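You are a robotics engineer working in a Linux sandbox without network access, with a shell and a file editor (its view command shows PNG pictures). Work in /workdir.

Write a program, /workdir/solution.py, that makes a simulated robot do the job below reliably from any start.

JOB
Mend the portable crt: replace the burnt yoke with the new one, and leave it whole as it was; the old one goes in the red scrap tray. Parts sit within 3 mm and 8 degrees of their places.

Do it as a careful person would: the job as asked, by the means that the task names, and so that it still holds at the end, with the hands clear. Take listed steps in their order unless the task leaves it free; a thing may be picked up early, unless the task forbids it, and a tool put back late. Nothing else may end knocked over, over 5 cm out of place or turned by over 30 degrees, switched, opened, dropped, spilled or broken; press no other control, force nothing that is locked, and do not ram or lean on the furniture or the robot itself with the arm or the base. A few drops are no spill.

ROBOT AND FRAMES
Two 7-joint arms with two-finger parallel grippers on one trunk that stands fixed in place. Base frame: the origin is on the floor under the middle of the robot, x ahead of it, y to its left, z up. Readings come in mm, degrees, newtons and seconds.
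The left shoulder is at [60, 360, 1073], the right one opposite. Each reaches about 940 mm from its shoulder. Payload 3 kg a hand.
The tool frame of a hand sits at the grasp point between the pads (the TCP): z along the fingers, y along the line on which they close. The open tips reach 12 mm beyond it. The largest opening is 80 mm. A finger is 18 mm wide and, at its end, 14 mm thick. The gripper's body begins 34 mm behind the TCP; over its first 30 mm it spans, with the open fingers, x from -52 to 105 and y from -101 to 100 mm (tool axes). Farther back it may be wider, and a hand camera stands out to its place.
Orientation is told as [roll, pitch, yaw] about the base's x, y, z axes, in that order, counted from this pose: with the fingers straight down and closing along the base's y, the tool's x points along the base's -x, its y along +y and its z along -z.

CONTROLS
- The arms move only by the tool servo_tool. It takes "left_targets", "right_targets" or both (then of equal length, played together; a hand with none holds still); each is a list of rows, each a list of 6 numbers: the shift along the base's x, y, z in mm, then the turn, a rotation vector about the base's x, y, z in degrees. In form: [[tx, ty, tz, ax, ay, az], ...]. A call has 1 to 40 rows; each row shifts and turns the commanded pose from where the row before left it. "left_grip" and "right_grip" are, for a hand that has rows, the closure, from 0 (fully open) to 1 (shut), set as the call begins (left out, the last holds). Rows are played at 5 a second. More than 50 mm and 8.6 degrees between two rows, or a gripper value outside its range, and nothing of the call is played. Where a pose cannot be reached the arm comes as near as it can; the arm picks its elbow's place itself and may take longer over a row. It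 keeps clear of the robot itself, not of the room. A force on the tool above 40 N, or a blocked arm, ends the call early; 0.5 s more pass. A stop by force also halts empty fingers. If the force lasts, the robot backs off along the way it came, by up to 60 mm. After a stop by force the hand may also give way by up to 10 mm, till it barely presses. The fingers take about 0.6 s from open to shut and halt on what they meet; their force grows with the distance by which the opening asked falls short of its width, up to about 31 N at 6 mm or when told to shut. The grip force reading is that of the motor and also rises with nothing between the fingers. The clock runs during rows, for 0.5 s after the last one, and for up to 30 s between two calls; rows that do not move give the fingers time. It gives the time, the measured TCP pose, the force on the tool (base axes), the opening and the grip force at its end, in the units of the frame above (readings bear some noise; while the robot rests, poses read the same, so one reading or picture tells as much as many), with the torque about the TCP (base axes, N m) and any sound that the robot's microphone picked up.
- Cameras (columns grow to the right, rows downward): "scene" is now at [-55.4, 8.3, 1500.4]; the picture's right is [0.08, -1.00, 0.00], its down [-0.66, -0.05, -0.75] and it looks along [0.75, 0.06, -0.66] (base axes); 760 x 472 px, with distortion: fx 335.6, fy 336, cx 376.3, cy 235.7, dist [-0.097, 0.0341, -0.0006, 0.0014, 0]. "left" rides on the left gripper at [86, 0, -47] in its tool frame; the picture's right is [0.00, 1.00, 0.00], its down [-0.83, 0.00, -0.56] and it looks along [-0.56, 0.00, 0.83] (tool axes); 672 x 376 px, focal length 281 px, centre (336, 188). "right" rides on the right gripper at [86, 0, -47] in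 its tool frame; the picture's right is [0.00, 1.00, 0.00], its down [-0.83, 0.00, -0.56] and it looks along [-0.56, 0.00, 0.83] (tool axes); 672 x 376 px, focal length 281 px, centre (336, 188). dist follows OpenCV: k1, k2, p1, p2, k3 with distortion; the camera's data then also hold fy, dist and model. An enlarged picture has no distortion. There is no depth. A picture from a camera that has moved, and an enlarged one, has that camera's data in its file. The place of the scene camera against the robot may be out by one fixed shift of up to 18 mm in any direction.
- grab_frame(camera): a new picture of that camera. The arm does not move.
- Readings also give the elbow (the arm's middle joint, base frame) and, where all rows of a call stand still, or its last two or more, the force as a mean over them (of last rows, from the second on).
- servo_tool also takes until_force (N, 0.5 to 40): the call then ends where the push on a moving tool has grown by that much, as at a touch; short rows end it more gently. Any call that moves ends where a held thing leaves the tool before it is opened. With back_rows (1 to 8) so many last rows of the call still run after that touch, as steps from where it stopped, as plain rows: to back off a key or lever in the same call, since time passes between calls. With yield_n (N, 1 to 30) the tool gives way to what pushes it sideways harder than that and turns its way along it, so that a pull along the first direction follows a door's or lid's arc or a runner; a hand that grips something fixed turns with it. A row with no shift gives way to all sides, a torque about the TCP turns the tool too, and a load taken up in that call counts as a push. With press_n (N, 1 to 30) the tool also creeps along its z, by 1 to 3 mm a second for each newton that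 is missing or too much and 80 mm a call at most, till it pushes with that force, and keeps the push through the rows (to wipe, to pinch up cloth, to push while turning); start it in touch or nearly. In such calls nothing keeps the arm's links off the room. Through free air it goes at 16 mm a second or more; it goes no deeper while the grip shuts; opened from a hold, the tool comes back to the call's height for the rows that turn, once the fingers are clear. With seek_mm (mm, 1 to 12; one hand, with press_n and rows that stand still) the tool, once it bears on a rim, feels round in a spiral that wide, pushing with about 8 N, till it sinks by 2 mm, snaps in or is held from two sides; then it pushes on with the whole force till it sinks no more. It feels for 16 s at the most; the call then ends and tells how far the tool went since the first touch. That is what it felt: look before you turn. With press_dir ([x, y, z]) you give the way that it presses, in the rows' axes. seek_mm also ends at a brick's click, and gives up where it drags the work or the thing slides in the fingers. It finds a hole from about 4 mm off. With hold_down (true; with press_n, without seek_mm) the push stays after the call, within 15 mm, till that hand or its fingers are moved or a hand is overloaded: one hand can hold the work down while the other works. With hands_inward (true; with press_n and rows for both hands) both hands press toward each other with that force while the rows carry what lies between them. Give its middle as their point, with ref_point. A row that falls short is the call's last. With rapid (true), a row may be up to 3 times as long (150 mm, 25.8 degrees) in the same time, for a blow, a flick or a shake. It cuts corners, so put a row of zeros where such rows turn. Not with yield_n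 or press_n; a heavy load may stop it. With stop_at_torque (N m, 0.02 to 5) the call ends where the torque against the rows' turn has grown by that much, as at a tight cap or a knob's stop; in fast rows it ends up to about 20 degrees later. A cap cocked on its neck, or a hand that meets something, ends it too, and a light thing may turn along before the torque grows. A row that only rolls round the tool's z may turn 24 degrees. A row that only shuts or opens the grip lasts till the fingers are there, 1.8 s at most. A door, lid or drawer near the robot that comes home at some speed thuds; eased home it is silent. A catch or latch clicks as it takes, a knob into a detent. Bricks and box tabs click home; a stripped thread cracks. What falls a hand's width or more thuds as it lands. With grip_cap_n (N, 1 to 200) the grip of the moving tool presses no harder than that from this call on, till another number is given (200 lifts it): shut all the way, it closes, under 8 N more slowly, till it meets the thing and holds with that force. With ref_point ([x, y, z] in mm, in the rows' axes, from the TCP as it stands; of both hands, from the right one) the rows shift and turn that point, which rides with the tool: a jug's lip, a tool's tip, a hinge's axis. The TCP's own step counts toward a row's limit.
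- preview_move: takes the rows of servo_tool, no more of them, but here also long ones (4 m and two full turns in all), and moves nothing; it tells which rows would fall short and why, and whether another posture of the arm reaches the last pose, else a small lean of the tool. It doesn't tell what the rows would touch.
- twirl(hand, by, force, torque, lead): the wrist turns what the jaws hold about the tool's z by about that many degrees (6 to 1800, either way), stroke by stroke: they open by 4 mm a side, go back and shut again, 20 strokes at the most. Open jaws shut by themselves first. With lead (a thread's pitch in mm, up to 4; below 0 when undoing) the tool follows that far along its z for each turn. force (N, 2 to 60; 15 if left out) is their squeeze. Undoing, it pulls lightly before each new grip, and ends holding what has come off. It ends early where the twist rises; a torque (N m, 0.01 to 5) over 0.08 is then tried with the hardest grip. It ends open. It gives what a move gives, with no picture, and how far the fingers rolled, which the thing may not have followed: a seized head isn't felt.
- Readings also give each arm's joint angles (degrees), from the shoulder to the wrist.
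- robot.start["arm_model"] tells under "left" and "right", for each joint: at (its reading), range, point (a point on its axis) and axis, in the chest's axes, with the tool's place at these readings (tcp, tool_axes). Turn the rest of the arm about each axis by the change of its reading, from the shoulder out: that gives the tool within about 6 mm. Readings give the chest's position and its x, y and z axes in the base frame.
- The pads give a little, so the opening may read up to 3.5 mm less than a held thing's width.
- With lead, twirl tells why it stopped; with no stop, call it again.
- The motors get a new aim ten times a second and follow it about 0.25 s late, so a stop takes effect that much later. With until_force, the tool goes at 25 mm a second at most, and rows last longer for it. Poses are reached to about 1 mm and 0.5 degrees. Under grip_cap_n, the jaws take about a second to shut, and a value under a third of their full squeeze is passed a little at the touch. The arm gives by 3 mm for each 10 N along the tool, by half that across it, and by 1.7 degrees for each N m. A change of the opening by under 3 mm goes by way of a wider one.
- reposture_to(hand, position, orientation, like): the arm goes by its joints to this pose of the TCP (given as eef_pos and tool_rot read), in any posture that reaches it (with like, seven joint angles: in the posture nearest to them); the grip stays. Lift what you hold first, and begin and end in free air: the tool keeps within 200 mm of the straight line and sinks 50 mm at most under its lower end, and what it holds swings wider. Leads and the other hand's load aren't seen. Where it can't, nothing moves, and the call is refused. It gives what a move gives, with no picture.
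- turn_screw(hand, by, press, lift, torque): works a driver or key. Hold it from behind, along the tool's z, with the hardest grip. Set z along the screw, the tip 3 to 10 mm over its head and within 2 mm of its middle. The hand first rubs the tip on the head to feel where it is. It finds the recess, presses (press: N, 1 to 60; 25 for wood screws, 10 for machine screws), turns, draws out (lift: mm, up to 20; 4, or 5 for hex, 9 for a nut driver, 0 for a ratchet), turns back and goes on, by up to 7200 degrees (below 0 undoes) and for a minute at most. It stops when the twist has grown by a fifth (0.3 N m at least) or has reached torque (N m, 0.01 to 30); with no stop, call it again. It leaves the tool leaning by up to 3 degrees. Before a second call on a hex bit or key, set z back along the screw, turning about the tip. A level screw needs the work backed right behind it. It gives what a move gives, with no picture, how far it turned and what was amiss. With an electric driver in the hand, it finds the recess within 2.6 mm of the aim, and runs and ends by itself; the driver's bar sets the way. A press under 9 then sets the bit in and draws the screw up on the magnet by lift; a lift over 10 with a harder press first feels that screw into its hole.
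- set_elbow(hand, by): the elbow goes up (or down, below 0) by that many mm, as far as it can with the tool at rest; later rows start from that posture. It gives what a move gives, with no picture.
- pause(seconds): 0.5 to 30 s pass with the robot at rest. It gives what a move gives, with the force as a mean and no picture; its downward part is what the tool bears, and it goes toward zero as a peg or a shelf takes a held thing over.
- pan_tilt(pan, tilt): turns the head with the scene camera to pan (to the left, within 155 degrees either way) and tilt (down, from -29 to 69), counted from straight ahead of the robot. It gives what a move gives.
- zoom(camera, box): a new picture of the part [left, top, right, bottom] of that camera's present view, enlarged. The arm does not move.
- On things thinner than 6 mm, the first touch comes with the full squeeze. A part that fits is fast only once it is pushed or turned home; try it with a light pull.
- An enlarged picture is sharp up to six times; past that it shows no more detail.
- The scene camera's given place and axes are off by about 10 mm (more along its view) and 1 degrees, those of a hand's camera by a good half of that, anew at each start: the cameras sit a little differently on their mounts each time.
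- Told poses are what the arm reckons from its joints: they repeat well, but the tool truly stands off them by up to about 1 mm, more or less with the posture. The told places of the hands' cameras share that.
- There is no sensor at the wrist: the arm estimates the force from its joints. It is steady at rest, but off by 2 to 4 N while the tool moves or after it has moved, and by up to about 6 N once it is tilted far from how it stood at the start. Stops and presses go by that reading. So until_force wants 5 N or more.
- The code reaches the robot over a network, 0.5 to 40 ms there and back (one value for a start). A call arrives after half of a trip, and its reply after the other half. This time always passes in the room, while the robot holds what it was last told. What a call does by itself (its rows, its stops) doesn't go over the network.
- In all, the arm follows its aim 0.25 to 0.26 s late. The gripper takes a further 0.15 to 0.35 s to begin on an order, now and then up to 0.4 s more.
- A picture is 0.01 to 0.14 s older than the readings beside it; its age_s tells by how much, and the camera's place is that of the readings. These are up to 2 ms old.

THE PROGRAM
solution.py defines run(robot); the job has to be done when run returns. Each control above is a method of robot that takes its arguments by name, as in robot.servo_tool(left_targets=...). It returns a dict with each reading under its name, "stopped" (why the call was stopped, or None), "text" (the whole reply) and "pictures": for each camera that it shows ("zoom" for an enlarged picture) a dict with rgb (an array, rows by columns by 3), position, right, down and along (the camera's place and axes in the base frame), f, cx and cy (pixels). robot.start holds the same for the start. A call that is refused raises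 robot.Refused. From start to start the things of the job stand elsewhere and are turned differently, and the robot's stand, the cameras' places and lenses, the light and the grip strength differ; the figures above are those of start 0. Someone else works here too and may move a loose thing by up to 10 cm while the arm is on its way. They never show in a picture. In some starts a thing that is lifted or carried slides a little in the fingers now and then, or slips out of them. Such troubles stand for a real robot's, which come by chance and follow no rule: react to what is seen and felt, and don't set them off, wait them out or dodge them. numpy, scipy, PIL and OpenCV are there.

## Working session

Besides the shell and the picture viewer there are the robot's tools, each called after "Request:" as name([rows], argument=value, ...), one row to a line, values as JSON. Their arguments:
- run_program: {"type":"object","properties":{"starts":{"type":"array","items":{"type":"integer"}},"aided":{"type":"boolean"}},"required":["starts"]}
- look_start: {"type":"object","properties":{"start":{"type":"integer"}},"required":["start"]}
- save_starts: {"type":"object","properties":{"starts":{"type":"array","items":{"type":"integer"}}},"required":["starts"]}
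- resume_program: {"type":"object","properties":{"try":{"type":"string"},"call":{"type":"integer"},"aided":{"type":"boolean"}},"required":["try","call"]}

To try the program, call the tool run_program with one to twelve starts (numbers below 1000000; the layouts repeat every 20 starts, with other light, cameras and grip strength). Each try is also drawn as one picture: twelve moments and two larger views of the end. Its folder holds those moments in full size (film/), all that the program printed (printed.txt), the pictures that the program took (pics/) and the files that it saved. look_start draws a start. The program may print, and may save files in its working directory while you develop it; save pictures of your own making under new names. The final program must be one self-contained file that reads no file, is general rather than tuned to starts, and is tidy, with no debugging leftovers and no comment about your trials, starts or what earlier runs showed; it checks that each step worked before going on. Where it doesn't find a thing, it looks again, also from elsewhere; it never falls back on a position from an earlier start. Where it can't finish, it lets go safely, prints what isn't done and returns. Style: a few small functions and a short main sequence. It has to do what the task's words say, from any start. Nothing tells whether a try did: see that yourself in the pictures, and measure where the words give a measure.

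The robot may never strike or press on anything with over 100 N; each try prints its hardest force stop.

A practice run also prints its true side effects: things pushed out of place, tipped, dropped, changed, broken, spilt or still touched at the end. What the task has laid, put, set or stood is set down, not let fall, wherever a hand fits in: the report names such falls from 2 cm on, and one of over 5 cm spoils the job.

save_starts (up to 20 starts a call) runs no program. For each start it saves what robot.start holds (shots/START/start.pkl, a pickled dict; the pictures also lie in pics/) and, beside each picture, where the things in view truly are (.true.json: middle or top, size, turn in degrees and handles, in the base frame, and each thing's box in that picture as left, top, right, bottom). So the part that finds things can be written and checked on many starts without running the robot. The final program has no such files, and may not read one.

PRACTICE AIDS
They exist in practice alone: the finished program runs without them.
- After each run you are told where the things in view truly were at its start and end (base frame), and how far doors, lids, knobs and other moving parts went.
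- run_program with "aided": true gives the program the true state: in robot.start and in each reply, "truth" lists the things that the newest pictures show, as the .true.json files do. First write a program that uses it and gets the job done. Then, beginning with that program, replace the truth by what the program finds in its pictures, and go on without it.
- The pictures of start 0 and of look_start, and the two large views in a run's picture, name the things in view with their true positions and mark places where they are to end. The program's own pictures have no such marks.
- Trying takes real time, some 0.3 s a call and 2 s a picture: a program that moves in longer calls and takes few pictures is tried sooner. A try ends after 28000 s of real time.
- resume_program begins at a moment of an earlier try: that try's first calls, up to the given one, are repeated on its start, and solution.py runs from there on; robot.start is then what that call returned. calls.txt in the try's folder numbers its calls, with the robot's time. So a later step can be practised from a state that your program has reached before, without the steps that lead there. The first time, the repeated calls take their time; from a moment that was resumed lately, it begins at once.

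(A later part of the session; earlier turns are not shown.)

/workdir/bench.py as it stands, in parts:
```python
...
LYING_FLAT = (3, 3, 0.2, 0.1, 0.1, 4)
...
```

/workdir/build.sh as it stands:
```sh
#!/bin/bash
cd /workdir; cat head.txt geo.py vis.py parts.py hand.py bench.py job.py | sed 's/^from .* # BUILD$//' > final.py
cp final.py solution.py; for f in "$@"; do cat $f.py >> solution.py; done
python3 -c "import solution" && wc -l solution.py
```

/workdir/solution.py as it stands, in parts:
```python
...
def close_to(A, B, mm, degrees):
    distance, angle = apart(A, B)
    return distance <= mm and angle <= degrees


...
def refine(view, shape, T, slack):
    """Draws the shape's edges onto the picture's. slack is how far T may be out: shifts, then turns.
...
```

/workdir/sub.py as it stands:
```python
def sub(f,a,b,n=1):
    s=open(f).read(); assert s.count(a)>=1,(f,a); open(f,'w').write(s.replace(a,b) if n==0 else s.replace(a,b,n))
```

```bash
cd /workdir; sed -n 420,820p solution.py
```

```text
def wedges():
    return [Part(f"wedge at {yaw} degrees", WEDGE, pose(yaw=yaw) @ pose(65.7, 0, 113), width=14, least_score=0.4)
            for yaw in (-60, 180, 60)]


# ---------------------------------------------------------------- a hand

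STILL = [[0.0] * 6]
EASY_POSTURE = [0, -20, 0, 125, 0, 75, 0]


class Mishap(Exception):
    """A step went wrong and may be tried again."""


class Failure(Exception):
    """The job cannot go on."""


class Hand:
    def __init__(self, robot, side):
        self.robot, self.side = robot, side
        self.outward = 1 if side == "left" else -1
        self.shoulder = np.add(robot.start["chest position"], robot.start["arm_model"][side]["point"][0])
        self.rest = pose(*(self.shoulder + (390, 40 * self.outward, 80)))
        self.read(robot.start)
        self.frame = View(robot.start["pictures"][side])
        self.frame_from = self.T
        self.mount = np.eye(4)  # how the camera sits against its told place
        self.part = self.grip = None  # what is held, and the hand's pose in that part's frame

    def read(self, reply):
        roll, pitch, yaw = reply[f"{self.side}_tool_rot"]
        self.T = pose(*reply[f"{self.side}_eef_pos"], yaw, pitch, roll)
        self.gap = reply[f"{self.side}_finger_gap"]
        self.heard = reply.get("text", "")

    def bearing(self, T):
        x, y, _ = T[:3, 3] - self.shoulder
        return np.degrees(np.arctan2(y, x))

    def twist(self, T):
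        """The hand's yaw against the arm's direction, alike for both arms, in the wrist's range."""
        return wrap((yaw_of(T) - self.bearing(T)) * self.outward, -25)

    def strain(self, T):
        """0 for an easy pose of the wrist, over 1 for one near a limit or in line with the forearm."""
        twist = self.twist(T)
        if is_upright(T):
            return abs(twist + 45) / 150
        return max((abs(twist) - 130) / (24 if twist < 0 else 15), (130 - abs(twist)) / 60)

    def easiest_first(self, part, sides, slant, places):
        return sorted(sides, key=lambda side: max(0.7, *(self.strain(T @ part.grip(side, slant)) for T in places)))

    def line(self, start, goal, step, turn=7):
        ends = []
        for T in (start, goal):
            roll, pitch, _ = Rotation.from_matrix(T[:3, :3]).as_euler("xyz", degrees=True)
            ends.append(np.r_[T[:3, 3], self.bearing(T) + self.twist(T) * self.outward, pitch, roll])
        way = ends[1] - ends[0]
        count = int(max(norm(way[:3]) / step, norm(way[3:]) / turn)) + 1
        return [pose(*place) for place in np.linspace(*ends, count + 1)[1:]]

    def route(self, goal):
        """The stations on the way: an empty hand makes a wide turn upright, and not at arm's length."""
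        if self.part or abs(self.twist(goal) - self.twist(self.T)) < 100:
            return [goal]
        path = self.line(self.T, goal, 30)
        middle = levelled(path[len(path) // 2])
        out = (middle[:3, 3] - self.shoulder) * (1, 1, 0)
        return [moved(middle, out * min(0, 620 / norm(out) - 1)), goal]

    def rows(self, goals, step, turn=8):
        T, rows = self.T, []
        for goal in goals:
            for place in self.line(T, goal, step, turn):
                row = np.r_[place[:3, 3] - T[:3, 3], turn_between(T, place)].round(1)
                rows.append(row.tolist())
                T = moved(T, row[:3], row[3:])
        return rows

    def can_reach(self, goal, *further):
        rows = self.rows(self.route(goal) + list(further), 150, 20)[:40]
        return "fall short" not in self.robot.preview_move(**{f"{self.side}_targets": rows})["text"]

    def play(self, rows, **options):
        reply = self.robot.servo_tool(**{f"{self.side}_targets": rows}, **options)
        self.read(reply)
        if self.part:
            self.part.T = self.T @ inv(self.grip)
            if self.gap < self.part.width - 5 or "left the tool" in reply["text"]:
                part, self.part = self.part, None
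                part.lost = part.dropped = True
                raise Mishap(f"the {part.name} slipped out of the fingers")
        return reply["stopped"]

    def move(self, *goals, step=45, feel=None):
        """Goes through the poses at step mm a row. With feel (N) it ends at a touch, and tells so."""
        rows = self.rows(goals, step) + STILL
        for first in range(0, len(rows), 40):
            stopped = self.play(rows[first:first + 40], **({"until_force": feel} if feel else {}))
            if stopped and feel:
                return True
            if stopped or "out of reach" in self.heard and not close_to(self.T, goals[-1], 20, 5):
                raise Mishap(f"the {self.side} hand was held up: {stopped or 'out of reach'}")
        return False

    def place(self, goal, step=10, feel=None):
        """Moves, and makes up for what the move was out."""
        for _ in range(4):
            if self.move(goal, step=step, feel=feel) or close_to(self.T, goal, 0.7, 1):
                return
        if not close_to(self.T, goal, 2.5, 2):
            raise Mishap(f"the {self.side} hand doesn't get to its place")

    def set_gap(self, gap):
        self.part = None
        if abs(min(gap, 80) - self.gap) > 1:
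            self.play(STILL * 4, **{f"{self.side}_grip": 1 - min(gap, 80) / 80})

    def grasp(self, part):
        grip = inv(part.T) @ self.T
        self.set_gap(0)
        if abs(self.gap - part.width) > 4.5:
            raise Mishap(f"the fingers shut to {self.gap} mm, which is not the {part.name}")
        self.part, self.grip, part.dropped = part, grip, False

    def relax(self):
        self.read(self.robot.reposture_to(hand=self.side, position=self.rest[:3, 3].tolist(),
                                          orientation=[0, 0, 0], like=EASY_POSTURE))

    def view(self, around=None, radius=0):
        """A new picture: whole, or enlarged around a pose."""
        if around is None:
            picture = self.robot.grab_frame(camera=self.side)["pictures"][self.side]
        else:
            corners = apply(self.frame_from @ inv(self.T) @ around, drum(radius, 0, 0))
            pixels = self.frame.project(corners).clip(0, self.frame.rgb.shape[1::-1]).astype(int)
            part = pixels.min(axis=0).tolist() + pixels.max(axis=0).tolist()
            picture = self.robot.zoom(camera=self.side, box=part)["pictures"]["zoom"]
        return View(picture, self.mount, [(Shape(fingers(self.gap)), self.T)])

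    def correct_mount(self, view, seen, true):
        self.mount = self.mount @ inv(view.T) @ true @ inv(seen) @ view.T

    def find_own_fingers(self):
        """With the camera looking down, its picture of the fingers tells how it sits on the hand."""
        self.set_gap(80)
        view = self.view(self.T, 75)
        view.blockers = []
        guesses = [raised(self.T, dz) for dz in range(-28, 29, 2)]
        score, seen = match(view, Shape(fingers(80)), guesses, 22, (3, 3, 3, 0.1, 0.1, 0.5))
        if score > 0.45:
            self.correct_mount(view, seen, self.T)
        return score > 0.45


# ---------------------------------------------------------------- the bench: what lies where

LYING_FREE = (3, 3, 4, 4, 4, 4)
LYING_FLAT = (3, 3, 0.2, 0.1, 0.1, 4)
HELD = (3, 3, 4, 4, 4, 0.4)


def spun(T, step):
    return [T @ pose(yaw=yaw) for yaw in range(0, 360, step)]


def steadied(view, part, expected, T):
    """One picture tells height and lean only roughly: where they are about as expected, they are so."""
    offset = inv(expected) @ T
    flat = at_height(levelled(offset), 0)
    return refine(view, part.shape, expected @ flat, LYING_FLAT)[1] if close_to(offset, flat, 2.5, 130 / part.radius) else T


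@lru_cache
def hand_shape(gap):
    return Shape(HAND_BODY + fingers(gap))


class Bench:
    def __init__(self, robot):
        self.left, self.right = Hand(robot, "left"), Hand(robot, "right")
        self.hand = self.left  # the one at work
        self.burnt, self.new = yoke("burnt yoke", YOKE), yoke("new yoke", NEW_YOKE, "white")
        self.stack, self.wedges = neck_parts(), wedges()
        self.parts = [self.burnt, self.new] + self.stack + self.wedges
        self.tube = None
        self.table = TABLE_HEIGHT
        self.fixtures = {}  # name: (shape, pose)
        self.bare = None  # spots of the table: x, y and the room around them

    def home(self, part):
        return self.tube @ part.seat

    def on_tube(self, part):
        return part.T is not None and part.T[2, 3] > self.table + 40 and part is not self.hand.part

    def others(self, part):
        return [(other.shape, other.T) for other in self.parts if other is not part and other.T is not None]

    def free_spots(self, room, beyond_tube):
        return self.bare[(self.bare[:, 2] > room) & (self.bare[:, 0] < self.tube[0, 3] + beyond_tube)]

    def set_tube(self, T):
        for part in filter(self.on_tube, self.parts):
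            part.T = T @ inv(self.tube) @ part.T
        self.tube = T
        self.fixtures.update(funnel=(FUNNEL, T), glass=(GLASS, T))

    # ---- getting about

    def room(self, T, gap, part=None, grip=None):
        """How far the hand at T, and the part if it is held by that grip, stay from other things."""
        x, y, _ = apply(inv(T), self.hand.shoulder + (0, 0, 350))
        bodies = [(hand_shape(round(gap)), T), (WRIST, T @ pose(yaw=np.degrees(np.arctan2(y, x))))]
        bodies += [] if grip is None else [(part.shape, T @ inv(grip))]
        things = self.others(part) + list(self.fixtures.values())
        return min((distance_between(*body, *thing) for body in bodies for thing in things), default=np.inf)

    def lifted_clear(self, T, margin=20):
        hand = self.hand
        T = at_height(T, max(T[2, 3], self.table + 15 + margin + (hand.part.hold if hand.part else 0)))
        while (room := self.room(T, hand.gap, hand.part, hand.grip if hand.part else None)) < margin:
            T = raised(T, max(6, margin - room))
        return T

    def bad_ground(self, places):
        """At which of these places the held part is over the tube, another part or the table's edge."""
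        part, offsets = self.hand.part, places - self.tube[:2, 3]
        bad = np.all(abs(offsets) < np.add((90, 115), part.radius), axis=-1) | (offsets[..., 0] < part.radius - 196)
        for shape, T in self.others(part):
            bad |= norm(places - T[:2, 3], axis=-1) < shape.radius + part.radius - 10
        return bad

    def carry_path(self, goal):
        """A path that bends round what a part should not fall on, and keeps low over the bare table."""
        hand, start, end = self.hand, self.hand.T[:2, 3], goal[:2, 3]
        bends = np.vstack([(start + end) / 2, self.free_spots(20, 80)[:, :2]])
        cost = sum(norm(bends - place, axis=1) * (1 + 4 * self.bad_ground(np.linspace(place, bends, 30)).mean(axis=0))
                   for place in (start, end))
        bend = bends[cost.argmin()]
        middle = min(hand.line(hand.T, goal, 10), key=lambda T: norm(T[:2, 3] - bend))
        middle[:2, 3] = bend
        path = hand.line(hand.T, middle, 30) + hand.line(middle, goal, 30)
        return [T if self.bad_ground(T[:2, 3]) else at_height(T, self.table) for T in path[:-1]] + [goal]

    def travel(self, goal):
        """Goes there, low over what is in the way."""
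        hand, path = self.hand, [self.hand.T]
        for station in hand.route(goal):
            path += self.carry_path(station) if hand.part else hand.line(path[-1], station, 30)
        heights = maximum_filter1d([self.lifted_clear(T)[2, 3] for T in path], 3)
        heights = np.minimum(np.maximum.accumulate(heights), np.maximum.accumulate(heights[::-1])[::-1])
        hand.move(*map(at_height, path, heights), goal)

    def withdraw(self):
        """Takes the hand at work to its rest, and its arm to an easy posture."""
        with suppress(Mishap):
            self.travel(self.hand.rest)
        if self.hand.T[2, 3] > self.table + 330:
            self.hand.relax()

    def use(self, hand):
        if hand is not self.hand:
            self.withdraw()
            self.hand = hand

    def overlook(self, x, y, height=420):
        """Takes the camera over that place, looking straight down."""
        yaw = self.hand.bearing(pose(x, y)) - 95 * self.hand.outward
        self.travel(pose(x, y, self.table + height, yaw, pitch=34))

    def viewpoint(self, T, height, sides=TURNS):
        """A pose that shows what is at T, from one of these sides of it if the wrist allows."""
        hand = self.hand
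        yaws = [yaw_of(T) + side for side in sides] + [hand.bearing(T) - 110 * hand.outward]
        poses = [pose(*T[:3, 3], yaw) @ pose(45, 0, height, pitch=SLANT) for yaw in yaws]
        return self.lifted_clear(next(T for T in poses if hand.strain(T) < 0.8))

    # ---- finding things

    def look(self, T, radius, part=None):
        view = self.hand.view(T, radius)
        view.blockers += self.others(part) + ([(GLASS, self.tube)] if part and self.tube is not None else [])
        return view

    def ground(self, x, y):
        """The pose of a thing that lies at that place, on the table or on the funnel."""
        local = apply(inv(self.tube), (x, y, self.table))
        planes = FUNNEL.planes[0][FUNNEL.planes[0][:, 2] > 0.1]
        heights = -(planes[:, :3] @ local + planes[:, 3]) / planes[:, 2]
        if FUNNEL.distance(local[None]) > 1:
            return pose(x, y, self.table)
        lean = np.cross((0, 0, 1), self.tube[:3, :3] @ planes[heights.argmin(), :3])
        return moved(pose(x, y, self.table + heights.min()), turn=np.degrees(lean))

    def is_part(self, view, part, score, T):
        """Whether a fit is good, is in the part's place or has its colours, and isn't another part."""
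        in_place = part.T is not None and any(close_to(T, place, 5, 180) for place in (part.T, self.home(part)))
        return (score > part.least_score
                and (in_place or all(colour_share(view, part.shape, T, colour) > 0.4 for colour in part.colours))
                and not any(apart(T, place)[0] < 5 + 0.1 * part.radius for _, place in self.others(part)))

    def sightings(self, view, part, around, reach, ground):
        """Poses within reach of a place at which the picture may show the part, the likeliest first."""
        steps = np.arange(-reach, reach + 1, 70)
        places = [ground(around[0] + x, around[1] + y) for x in steps for y in steps]
        rough = [max((slide_match(view, part.shape, T, 42) for T in spun(place, 24)), key=itemgetter(0))
                 for place in places]
        rough = [T for _, T in sorted(rough, key=itemgetter(0), reverse=True)
                 if len(view.edges(part.shape, T)) > 0.2 * len(part.shape.points)][:10]
        hits = [match(view, part.shape, spun(ground(*T[:2, 3]), 12), 12, LYING_FREE)
                for k, T in enumerate(rough) if not any(close_to(T, better, 8, 180) for better in rough[:k])]
        return [T for score, T in sorted(hits, key=itemgetter(0), reverse=True)
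                if self.is_part(view, part, 1.3 * score, T)]

    def inspect(self, part, guess):
        """Looks closely at that place. Gives the part's pose if it is there."""
        self.travel(self.viewpoint(guess, part.hold + 70, part.sides))
        view = self.look(raised(guess, part.hold / 2), part.radius + 25, part)
        _, T = match(view, part.shape, spun(guess, 15), 25, LYING_FREE)
        score, T = match(view, part.shape, spun(T, 6), 3, LYING_FREE)
        return steadied(view, part, guess, T) if self.is_part(view, part, score, T) else None

    def likely_places(self, part):
        x, y = self.tube[:2, 3]
        lookouts = [(x - 60, y + 330 * self.hand.outward), (x - 40, y), (x - 120, y + 500 * self.hand.outward),
                    (x + 60, y + 170 * self.hand.outward), (x - 150, y - 120 * self.hand.outward)]
        if part.T is not None:
            lookouts.insert(0, part.T[:2, 3])
            if not part.lost:
                yield part.T
            elif norm(part.T[:2, 3] - (x, y)) < 200:
                yield self.home(part)
        for lookout in lookouts:
            with suppress(Mishap):
                self.overlook(*lookout, height=320)
            yield from self.sightings(self.look(None, 0, part), part, lookout, 210, self.ground)[:2]

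    def locate(self, part, needed=True):
        """Finds the part. One that fell and isn't needed yet may stay unfound till it is."""
        self.hand.set_gap(80)
        for guess in self.likely_places(part):
            with suppress(Mishap):
                if (T := self.inspect(part, guess)) is not None:
                    part.T, part.lost = T, False
                    return
        if needed or not part.lost:
            raise Failure(f"the {part.name} is nowhere to be seen")
        part.T = None

    def measure_tube(self):
        """Finds the tube anew from where the hand is. It may lean a little, by the camera's error."""
        view = self.look(raised(self.tube, 60), 135)
        T = at_height(levelled(self.tube), self.table)
        for reach, turns in ((60, range(-12, 13, 3)), (6, [0])):
            score, T = match(view, TUBE, [T @ pose(yaw=yaw) for yaw in turns], reach, (3, 3, 0.01, 0.2, 0.2, 3))
        if score < 0.35:
            raise Mishap("the tube isn't where it was")
        self.set_tube(T)

    def measure_wedge(self, wedge):
        view, home, T = self.look(wedge.T, 50, wedge), self.home(wedge), wedge.T
        for _ in range(2):
            drawn = (inv(home) @ T)[0, 3]
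            guess = at_height(T, home[2, 3] + drawn * WEDGE_DRAWN[2, 3] / WEDGE_DRAWN[0, 3])
            score, T = match(view, WEDGE, [guess @ pose(yaw=yaw) for yaw in range(-16, 17, 8)], 12, LYING_FLAT)
        if score < wedge.least_score:
            raise Mishap(f"the {wedge.name} isn't to be seen")
        wedge.T = T

    def measure_grip(self):
        """Sees how the held part sits in the fingers now; it has turned only if the picture clearly says so."""
        hand, part = self.hand, self.hand.part
        view = hand.view(raised(part.T, part.hold / 2), part.radius + 12)
        hits = {yaw: match(view, part.shape, [part.T @ pose(z=dz, yaw=yaw) for dz in (0, -4)], 8, HELD)
                for yaw in range(-12, 13, 3)}
        score, T = hits[max(hits, key=lambda yaw: hits[yaw][0] - 0.008 * abs(yaw))]
        if score < 0.8 * part.least_score:
            raise Mishap(f"the {part.name} doesn't sit well in the fingers")
        part.T = steadied(view, part, part.T, T)
        hand.grip = inv(part.T) @ hand.T

    def survey(self):
        """Looks over this hand's side of the table for bare wood, the leaflet, the tray and loose parts."""
        hand, (x, y) = self.hand, self.tube[:2, 3]
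        self.overlook(x - 60, y + 300 * hand.outward)
        hand.set_gap(0)
        view = hand.view()
        grid = np.stack(np.meshgrid(x + np.arange(-196, 400, 2.0), y + np.arange(0, 630, 2.0) * hand.outward,
                                    [self.table]), axis=-1)[:, :, 0]
        wood = bare_wood(view, grid)
        room = 2 * cv2.distanceTransform(np.pad(np.uint8(wood), 1), cv2.DIST_L2, 5)[1:-1, 1:-1]
        self.bare = np.dstack([grid[..., :2], room])[::10, ::10].reshape(-1, 3)
        end = pose(x, grid[wood][-1, 1], self.table)
        self.fixtures[f"beyond the {hand.side} end"] = (TABLE_END, end @ pose(yaw=90 * hand.outward))
        self.fixtures.update(find_leaflet(view, grid, wood, x + 90) if hand is self.left
                             else find_tray(view, self.table))
        for part in self.parts:
```

```bash
cd /workdir; sed -n 820,1160p solution.py; awk 'length>120{print FILENAME": "FNR}' solution.py
```

```text
        for part in self.parts:
            if part.T is not None and not self.on_tube(part) and (part.T[1, 3] - y) * hand.outward > 150:
                if match(view, part.shape, [part.T], 8, LYING_FLAT)[0] < 0.7 * part.least_score:
                    part.T = (self.sightings(view, part, part.T[:2, 3], 105, self.ground) + [part.T])[0]


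def largest_patch(mask):
    _, labels, stats, _ = cv2.connectedComponentsWithStats(np.uint8(mask), connectivity=4)
    return labels == 1 + np.argmax(np.r_[stats[1:, cv2.CC_STAT_AREA], 0])


def bare_wood(view, grid):
    """The widest stretch of the grid on which the picture has no edges."""
    pixels = view.project(grid)
    light = sample(view.smooth, pixels).max(axis=2)
    slope = np.hypot(*[norm(sample(slope, pixels), axis=2) for slope in view.slopes])
    plain = (slope < 0.06 * (light + 20)) & (light > 25)
    patch = largest_patch(cv2.morphologyEx(np.uint8(plain), cv2.MORPH_OPEN, np.ones((9, 9))))
    return cv2.morphologyEx(np.uint8(patch), cv2.MORPH_CLOSE, np.ones((11, 11))) > 0


def find_leaflet(view, grid, wood, beyond):
    """The leaflet is the large white patch behind the work; it leans away from the robot."""
    colours = sample(view.smooth, view.project(grid))
    red, _, blue = np.moveaxis(colours / np.median(colours[wood], axis=0), 2, 0)
    patch = largest_patch((blue > 1.4) & (blue > 1.25 * red) & (grid[..., 0] > beyond) & ~wood)
    if patch.sum() < 1500:
        return {}
    foot = grid[patch][cv2.convexHull(np.float32(grid[patch][:, :2]), returnPoints=False).ravel()]
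    return {"leaflet": (Shape([np.r_[foot, foot + (60, 0, 270)]]), np.eye(4))}


def find_tray(view, table):
    """The tray's rim is the outline of the large red patch."""
    rim = view.on_level(np.argwhere(largest_patch(view.colour_map("red")))[:, ::-1], table + 32)
    if len(rim):
        middle, sides, yaw = cv2.minAreaRect(np.float32(rim[:, :2]))
        if 145 < min(sides) and max(sides) < 190:
            return {"tray": (TRAY, pose(*middle, table, yaw))}
    return {}


# ---------------------------------------------------------------- the steps

TRIES = 7


def wake(bench, hand):
    """Brings a hand to rest, having learnt how its camera sits."""
    bench.hand = hand
    for x in (560, 640, 480):
        bench.overlook(x, 330 * hand.outward)
        if hand.find_own_fingers():
            return bench.withdraw()
    raise Failure(f"the {hand.side} camera doesn't show its fingers")


def find_socket_board(bench):
    board = bench.stack[-1]
    for lookout in ((630, 0), (630, 200), (560, -200), (450, 0), (780, 50)):
        bench.overlook(*lookout)
        for guess in bench.sightings(bench.hand.view(), board, lookout, 175,
                                     lambda x, y: pose(x, y, bench.table) @ board.seat)[:2]:
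            if (T := bench.inspect(board, guess)) is not None:
                return levelled(T)
    raise Failure("the tube is nowhere to be seen")


def true_camera(bench, guess):
    """Turns the camera's mount till the socket board lies at one place from two heights; gives its pose."""
    hand, sights = bench.hand, []
    for height in (230, 75):
        bench.travel(bench.viewpoint(guess, height))
        view = hand.view(raised(guess, 16), 48)
        score, T = match(view, BOARD, [guess], 12, (3, 3, 5, 0.3, 0.3, 3))
        if score < 0.5:
            raise Failure(f"the {hand.side} camera doesn't show the socket board")
        sights.append((hand.T[:3, 3], apply(T, (0, 0, 16)) - hand.T[:3, 3]))
    gone, seen = np.subtract(*sights)
    turn = np.degrees(np.cross(gone, seen) / (norm(gone) * norm(seen)))
    hand.correct_mount(view, hand.T, moved(hand.T, turn=turn))
    return levelled(moved(hand.T, turn=turn) @ inv(hand.T) @ T)


def get_to_know(bench):
    for hand in (bench.right, bench.left):
        wake(bench, hand)
    tube = true_camera(bench, find_socket_board(bench)) @ inv(bench.stack[-1].seat)
    bench.table = tube[2, 3]
    bench.set_tube(tube)
    for part in [bench.burnt] + bench.wedges + bench.stack:
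        part.T = bench.home(part)
    bench.use(bench.right)
    true_camera(bench, bench.stack[-1].T)
    bench.use(bench.left)
    bench.survey()
    bench.locate(bench.new)


def can_take(bench, part, grip, places):
    """Whether that grip has room where the part lies, and suits the arm at all of the part's places."""
    hand, stations = bench.hand, [place @ grip for place in places]
    return (all(hand.strain(T) <= 1 and hand.twist(T) * hand.twist(stations[0]) >= 0 for T in stations)
            and apply(stations[0], np.vstack(HAND_BODY))[:, 2].min() > bench.table + 1
            and (close_to(part.T, bench.home(part), 5, 180) and not is_upright(grip)
                 or bench.room(stations[0], part.width + 22, part) > -0.5)
            and hand.can_reach(*stations, raised(stations[-1], 90)))


def choose_grip(bench, part):
    """A grip, and whether it serves at the neck; if not, it serves to turn the part or to move it into the open."""
    all_round = [side + flip for side in part.sides for flip in (0, 180)]
    for sides, slant in ((part.sides, SLANT), (all_round, 0), (all_round, 22), (all_round, SLANT)):
        places = [part.T, bench.home(part)] if sides is part.sides else [part.T]
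        for side in bench.hand.easiest_first(part, sides, slant, places):
            if can_take(bench, part, part.grip(side, slant), places):
                return part.grip(side, slant), sides is part.sides
    raise Mishap(f"there is no way to take the {part.name}")


def lower_onto(bench, part, grip):
    """Brings the open fingers down beside the part and shuts them."""
    hand, goal = bench.hand, part.T @ grip
    hand.set_gap(part.width + 22)
    bench.travel(bench.lifted_clear(goal))
    if hand.move(raised(goal, 5), step=5, feel=10):
        raise Mishap(f"the fingers met something above the {part.name}")
    hand.place(raised(goal, 5))
    if hand.move(goal, step=1, feel=6):
        hand.move(raised(hand.T, 1.5), step=1)
    hand.grasp(part)


def lift(bench):
    """Raises the hand, with what it holds, straight up till it is clear."""
    hand = bench.hand
    goal = bench.lifted_clear(raised(hand.T, 10), margin=8)
    if not hand.part:
        hand.move(goal, step=12)
    elif hand.move(raised(hand.T, 8), step=1.5, feel=22) or hand.move(goal, step=5, feel=14):
        name = hand.part.name
        hand.set_gap(hand.gap + 16)
        raise Mishap(f"the {name} doesn't come free")


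def let_go(bench):
    bench.hand.set_gap(bench.hand.gap + 20)
    lift(bench)


def set_down(bench, goal):
    hand, part = bench.hand, bench.hand.part
    bench.bare = bench.bare[norm(bench.bare[:, :2] - goal[:2, 3], axis=1) > 100]
    bench.travel(bench.lifted_clear(raised(goal, 35) @ hand.grip))
    if hand.move(raised(goal, 12) @ hand.grip, step=5, feel=9):
        raise Mishap(f"something is in the way of the {part.name}")
    hand.move(raised(goal, 0.5) @ hand.grip, step=1.5, feel=7)
    let_go(bench)
    part.T = goal


def parking_places(bench, part):
    """Poses on bare wood from which a slanted hand can take the part to the neck; the best first.
    The table is filled from the end that the fingers point to, so that the hand finds room."""
    hand, home = bench.hand, bench.home(part)
    spots, slanted, later = bench.free_spots(part.radius + 8, 220), hand.grip, hand.T
    if is_upright(hand.grip):
        spots, slanted = np.vstack([spots, (*part.T[:2, 3], part.radius)]), part.grip(part.sides[0])
        later = home @ slanted
    way = np.sign(hand.twist(later)) * hand.outward
    wish = home[:2, 3] - (20, 600 * way) if part in bench.stack else part.T[:2, 3]
    cost = (norm(spots[:, :2] - wish, axis=1) - 10 * spots[:, 2].clip(max=part.radius + 22)
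            + 5 * norm(spots[:, :2] - hand.shoulder[:2], axis=1).clip(700))
    for margin, (x, y, _), twist in product((10, 3), spots[np.argsort(cost)], (125, 103, 142)):
        goal = pose(x, y, bench.table, hand.bearing(pose(x, y)) + way * twist - yaw_of(slanted))
        if hand.strain(goal @ hand.grip) <= 1 and all(bench.room(goal @ grip, part.width + 22, part, grip) > margin
                                                      for grip in (slanted, hand.grip)):
            yield goal


def park(bench, part):
    for goal in parking_places(bench, part):
        if bench.hand.can_reach(goal @ bench.hand.grip):
            return set_down(bench, goal)
    raise Mishap(f"there is no room to set the {part.name} down")


def scrap(bench, part):
    hand, tray = bench.hand, bench.fixtures["tray"][1]
    yaw = hand.bearing(tray) - 125 * hand.outward - yaw_of(hand.grip)
    set_down(bench, pose(*tray[:2, 3], bench.table + 4, yaw))


def push_home(bench, part):
    """Slides the held part down the neck. Tells whether it reached its seat and, if it latches, clicked."""
    hand, home = bench.hand, bench.home(part)
    hand.place(bench.tube @ pose(z=NECK_TOP + 5) @ hand.grip)
    if hand.move(raised(home, 5) @ hand.grip, step=3, feel=9):
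        return False
    hand.move(raised(home, -5 if part.latches else -0.5) @ hand.grip, step=1, feel=14 if part.latches else 8)
    return "heard" in hand.heard if part.latches else part.T[2, 3] < home[2, 3] + 3


def mount(bench, part):
    hand = bench.hand
    for _ in range(3):
        over = bench.tube @ pose(z=NECK_TOP + 12) @ hand.grip
        bench.travel(moved(over, levelled(over)[:3, 0] * (part.radius + 30)))
        bench.measure_grip()
        bench.measure_tube()
        if push_home(bench, part):
            let_go(bench)
            part.T = bench.home(part)
            return
        lift(bench)
    raise Mishap(f"the {part.name} doesn't go onto the neck")


def is_off(bench, part):
    return not bench.on_tube(part)


def is_scrapped(bench, part):
    if not bench.on_tube(part):
        bench.survey()
    if "tray" not in bench.fixtures:
        raise Mishap("the scrap tray isn't to be seen")
    return np.all(abs(apply(inv(bench.fixtures["tray"][1]), part.T[:3, 3])) < (35, 35, 12))


def is_seated(bench, part):
    if not close_to(part.T, bench.home(part), 30, 180):
        return False
    bench.measure_tube()
    miss = inv(bench.home(part)) @ part.T
    return abs(miss[2, 3]) < 3.5 and close_to(at_height(miss, 0), pose(), 2.6, 5.5)


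def bring(bench, hand, part, put, has_arrived):
    """Takes a part from wherever it is and puts it, till a look shows that it has arrived."""
    bench.use(hand)
    part.sides = hand.easiest_first(part, part.sides, SLANT, [bench.home(part)])
    for _ in range(TRIES):
        try:
            if hand.part:
                park(bench, part)
            bench.withdraw()
            bench.survey()
            bench.locate(part, needed=put is not park)
            if has_arrived(bench, part) and (put is park or not part.dropped):
                return
            grip, for_neck = choose_grip(bench, part)
            lower_onto(bench, part, grip)
            lift(bench)
            (park if put is mount and not for_neck else put)(bench, part)
            bench.locate(part)
            if has_arrived(bench, part):
                return
        except Mishap as mishap:
            print(f"Trying again: {mishap}.")
            with suppress(Mishap):
                lift(bench)
    raise Failure(f"the {part.name} could not be put in its place")


def slide(bench, wedge, goal):
    hand = bench.hand
    beside = bench.home(wedge) @ pose(6, 0, 16) @ WEDGE_GRIP
    hand.set_gap(wedge.width + 22)
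    bench.travel(raised(beside, 70))
    if hand.move(beside, step=5, feel=10) or hand.move(wedge.T @ WEDGE_GRIP, step=3, feel=10):
        raise Mishap(f"the hand met something above the {wedge.name}")
    hand.grasp(wedge)
    hand.grip[1, 3] = 0  # the fingers have pushed the wedge to their middle
    hand.place(raised(goal, 0.5) @ hand.grip, step=1, feel=12)
    hand.set_gap(wedge.width + 22)
    hand.move(beside, raised(beside, 70), step=10)


def shift_wedge(bench, wedge, offset, within):
    """Slides a wedge to that offset from its seat, making up for each miss, till a look shows it there."""
    bench.use(bench.left if wedge.T[1, 3] > 0 else bench.right)
    aim = None
    for attempt in range(TRIES):
        try:
            bench.hand.set_gap(80)
            bench.travel(bench.viewpoint(bench.tube, NECK_TOP + 45))
            bench.measure_tube()
            bench.measure_wedge(wedge)
            now = inv(bench.home(wedge)) @ wedge.T
            if close_to(now, offset, within + 0.2 * attempt, 4):
                return
            aim = offset if aim is None or not close_to(now, offset, 4, 8) else aim @ inv(now) @ offset
            slide(bench, wedge, bench.home(wedge) @ aim)
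        except Mishap as mishap:
            print(f"Trying again: {mishap}.")
            with suppress(Mishap):
                let_go(bench)
            bench.withdraw()
    raise Failure(f"the {wedge.name} could not be slid to its place")


def steps(bench):
    left, right = bench.left, bench.right
    for part in reversed(bench.stack):
        yield f"take off the {part.name}", partial(bring, bench, left, part, park, is_off)
    for wedge in bench.wedges:
        yield f"draw back the {wedge.name}", partial(shift_wedge, bench, wedge, WEDGE_DRAWN, 2.6)
    yield "scrap the burnt yoke", partial(bring, bench, right, bench.burnt, scrap, is_scrapped)
    yield "fit the new yoke", partial(bring, bench, left, bench.new, mount, is_seated)
    for wedge in bench.wedges:
        yield f"push in the {wedge.name}", partial(shift_wedge, bench, wedge, pose(), 1.4)
    for part in bench.stack:
        yield f"put back the {part.name}", partial(bring, bench, left, part, mount, is_seated)


def finish(bench):
    """Sets down whatever is still held and takes the hand away."""
    hand = bench.hand
    with suppress(Mishap, hand.robot.Refused):
        if hand.part:
            park(bench, hand.part)
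    with suppress(Mishap, hand.robot.Refused):
        if hand.part:
            hand.move(at_height(hand.T, bench.table), step=2, feel=8)
            let_go(bench)
    with suppress(hand.robot.Refused):
        bench.withdraw()


def run(robot):
    bench = Bench(robot)
    to_do = [("find the tube and the new yoke", partial(get_to_know, bench)), *steps(bench)]
    try:
        while to_do:
            to_do[0][1]()
            del to_do[0]
        print("The yoke is replaced and the tube is whole again.")
    except (Failure, Mishap, robot.Refused) as trouble:
        print(f"Stopped: {trouble}. Not done: {'; '.join(name for name, _ in to_do)}.")
    finish(bench)
solution.py: 593
```

```bash
cd /workdir; cat sub.py; grep -n "196" *.py | grep -v -e solution -e final
```

```text
def sub(f,a,b,n=1):
    s=open(f).read(); assert s.count(a)>=1,(f,a); open(f,'w').write(s.replace(a,b) if n==0 else s.replace(a,b,n))
bench.py:76:        bad = np.all(abs(offsets) < np.add((90, 115), part.radius), axis=-1) | (offsets[..., 0] < part.radius - 196)
bench.py:236:        grid = np.stack(np.meshgrid(x + np.arange(-196, 400, 2.0), y + np.arange(0, 630, 2.0) * hand.outward,
```

```bash
cd /workdir; python3 - <<'E'
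from sub import sub
sub('bench.py','''        bad = np.all(abs(offsets) < np.add((90, 115), part.radius), axis=-1) | (offsets[..., 0] < part.radius - 196)
''','''        bad = np.all(abs(offsets) < np.add((90, 115), part.radius), axis=-1)
        bad |= offsets[..., 0] < part.radius - IN_FRONT
''')
sub('bench.py','''        grid = np.stack(np.meshgrid(x + np.arange(-196, 400, 2.0), y + np.arange(0, 630, 2.0) * hand.outward,
''','''        grid = np.stack(np.meshgrid(x + np.arange(-IN_FRONT, 400, 2.0), y + np.arange(0, 630, 2.0) * hand.outward,
''')
sub('bench.py','''LYING_FREE = (3, 3, 4, 4, 4, 4)
''','''IN_FRONT = 196  # so much of the table is used between the tube and the robot
LYING_FREE = (3, 3, 4, 4, 4, 4)  # how far a guess may be out: shifts, then turns
''')
sub('bench.py','''    return refine(view, part.shape, expected @ flat, LYING_FLAT)[1] if close_to(offset, flat, 2.5, 130 / part.radius) else T
''','''    if close_to(offset, flat, 2.5, 130 / part.radius):
        return refine(view, part.shape, expected @ flat, LYING_FLAT)[1]
    return T
''')
E
./build.sh; awk 'length>120{print FILENAME": "FNR}' solution.py; python3 -m pyflakes solution.py 2>&1 | head; grep -n -i -E "truth|pickle|open\(|debug" solution.py; cp solution.py v1_clean.py
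```

```text
1164 solution.py
python3.13: No module named pyflakes
```

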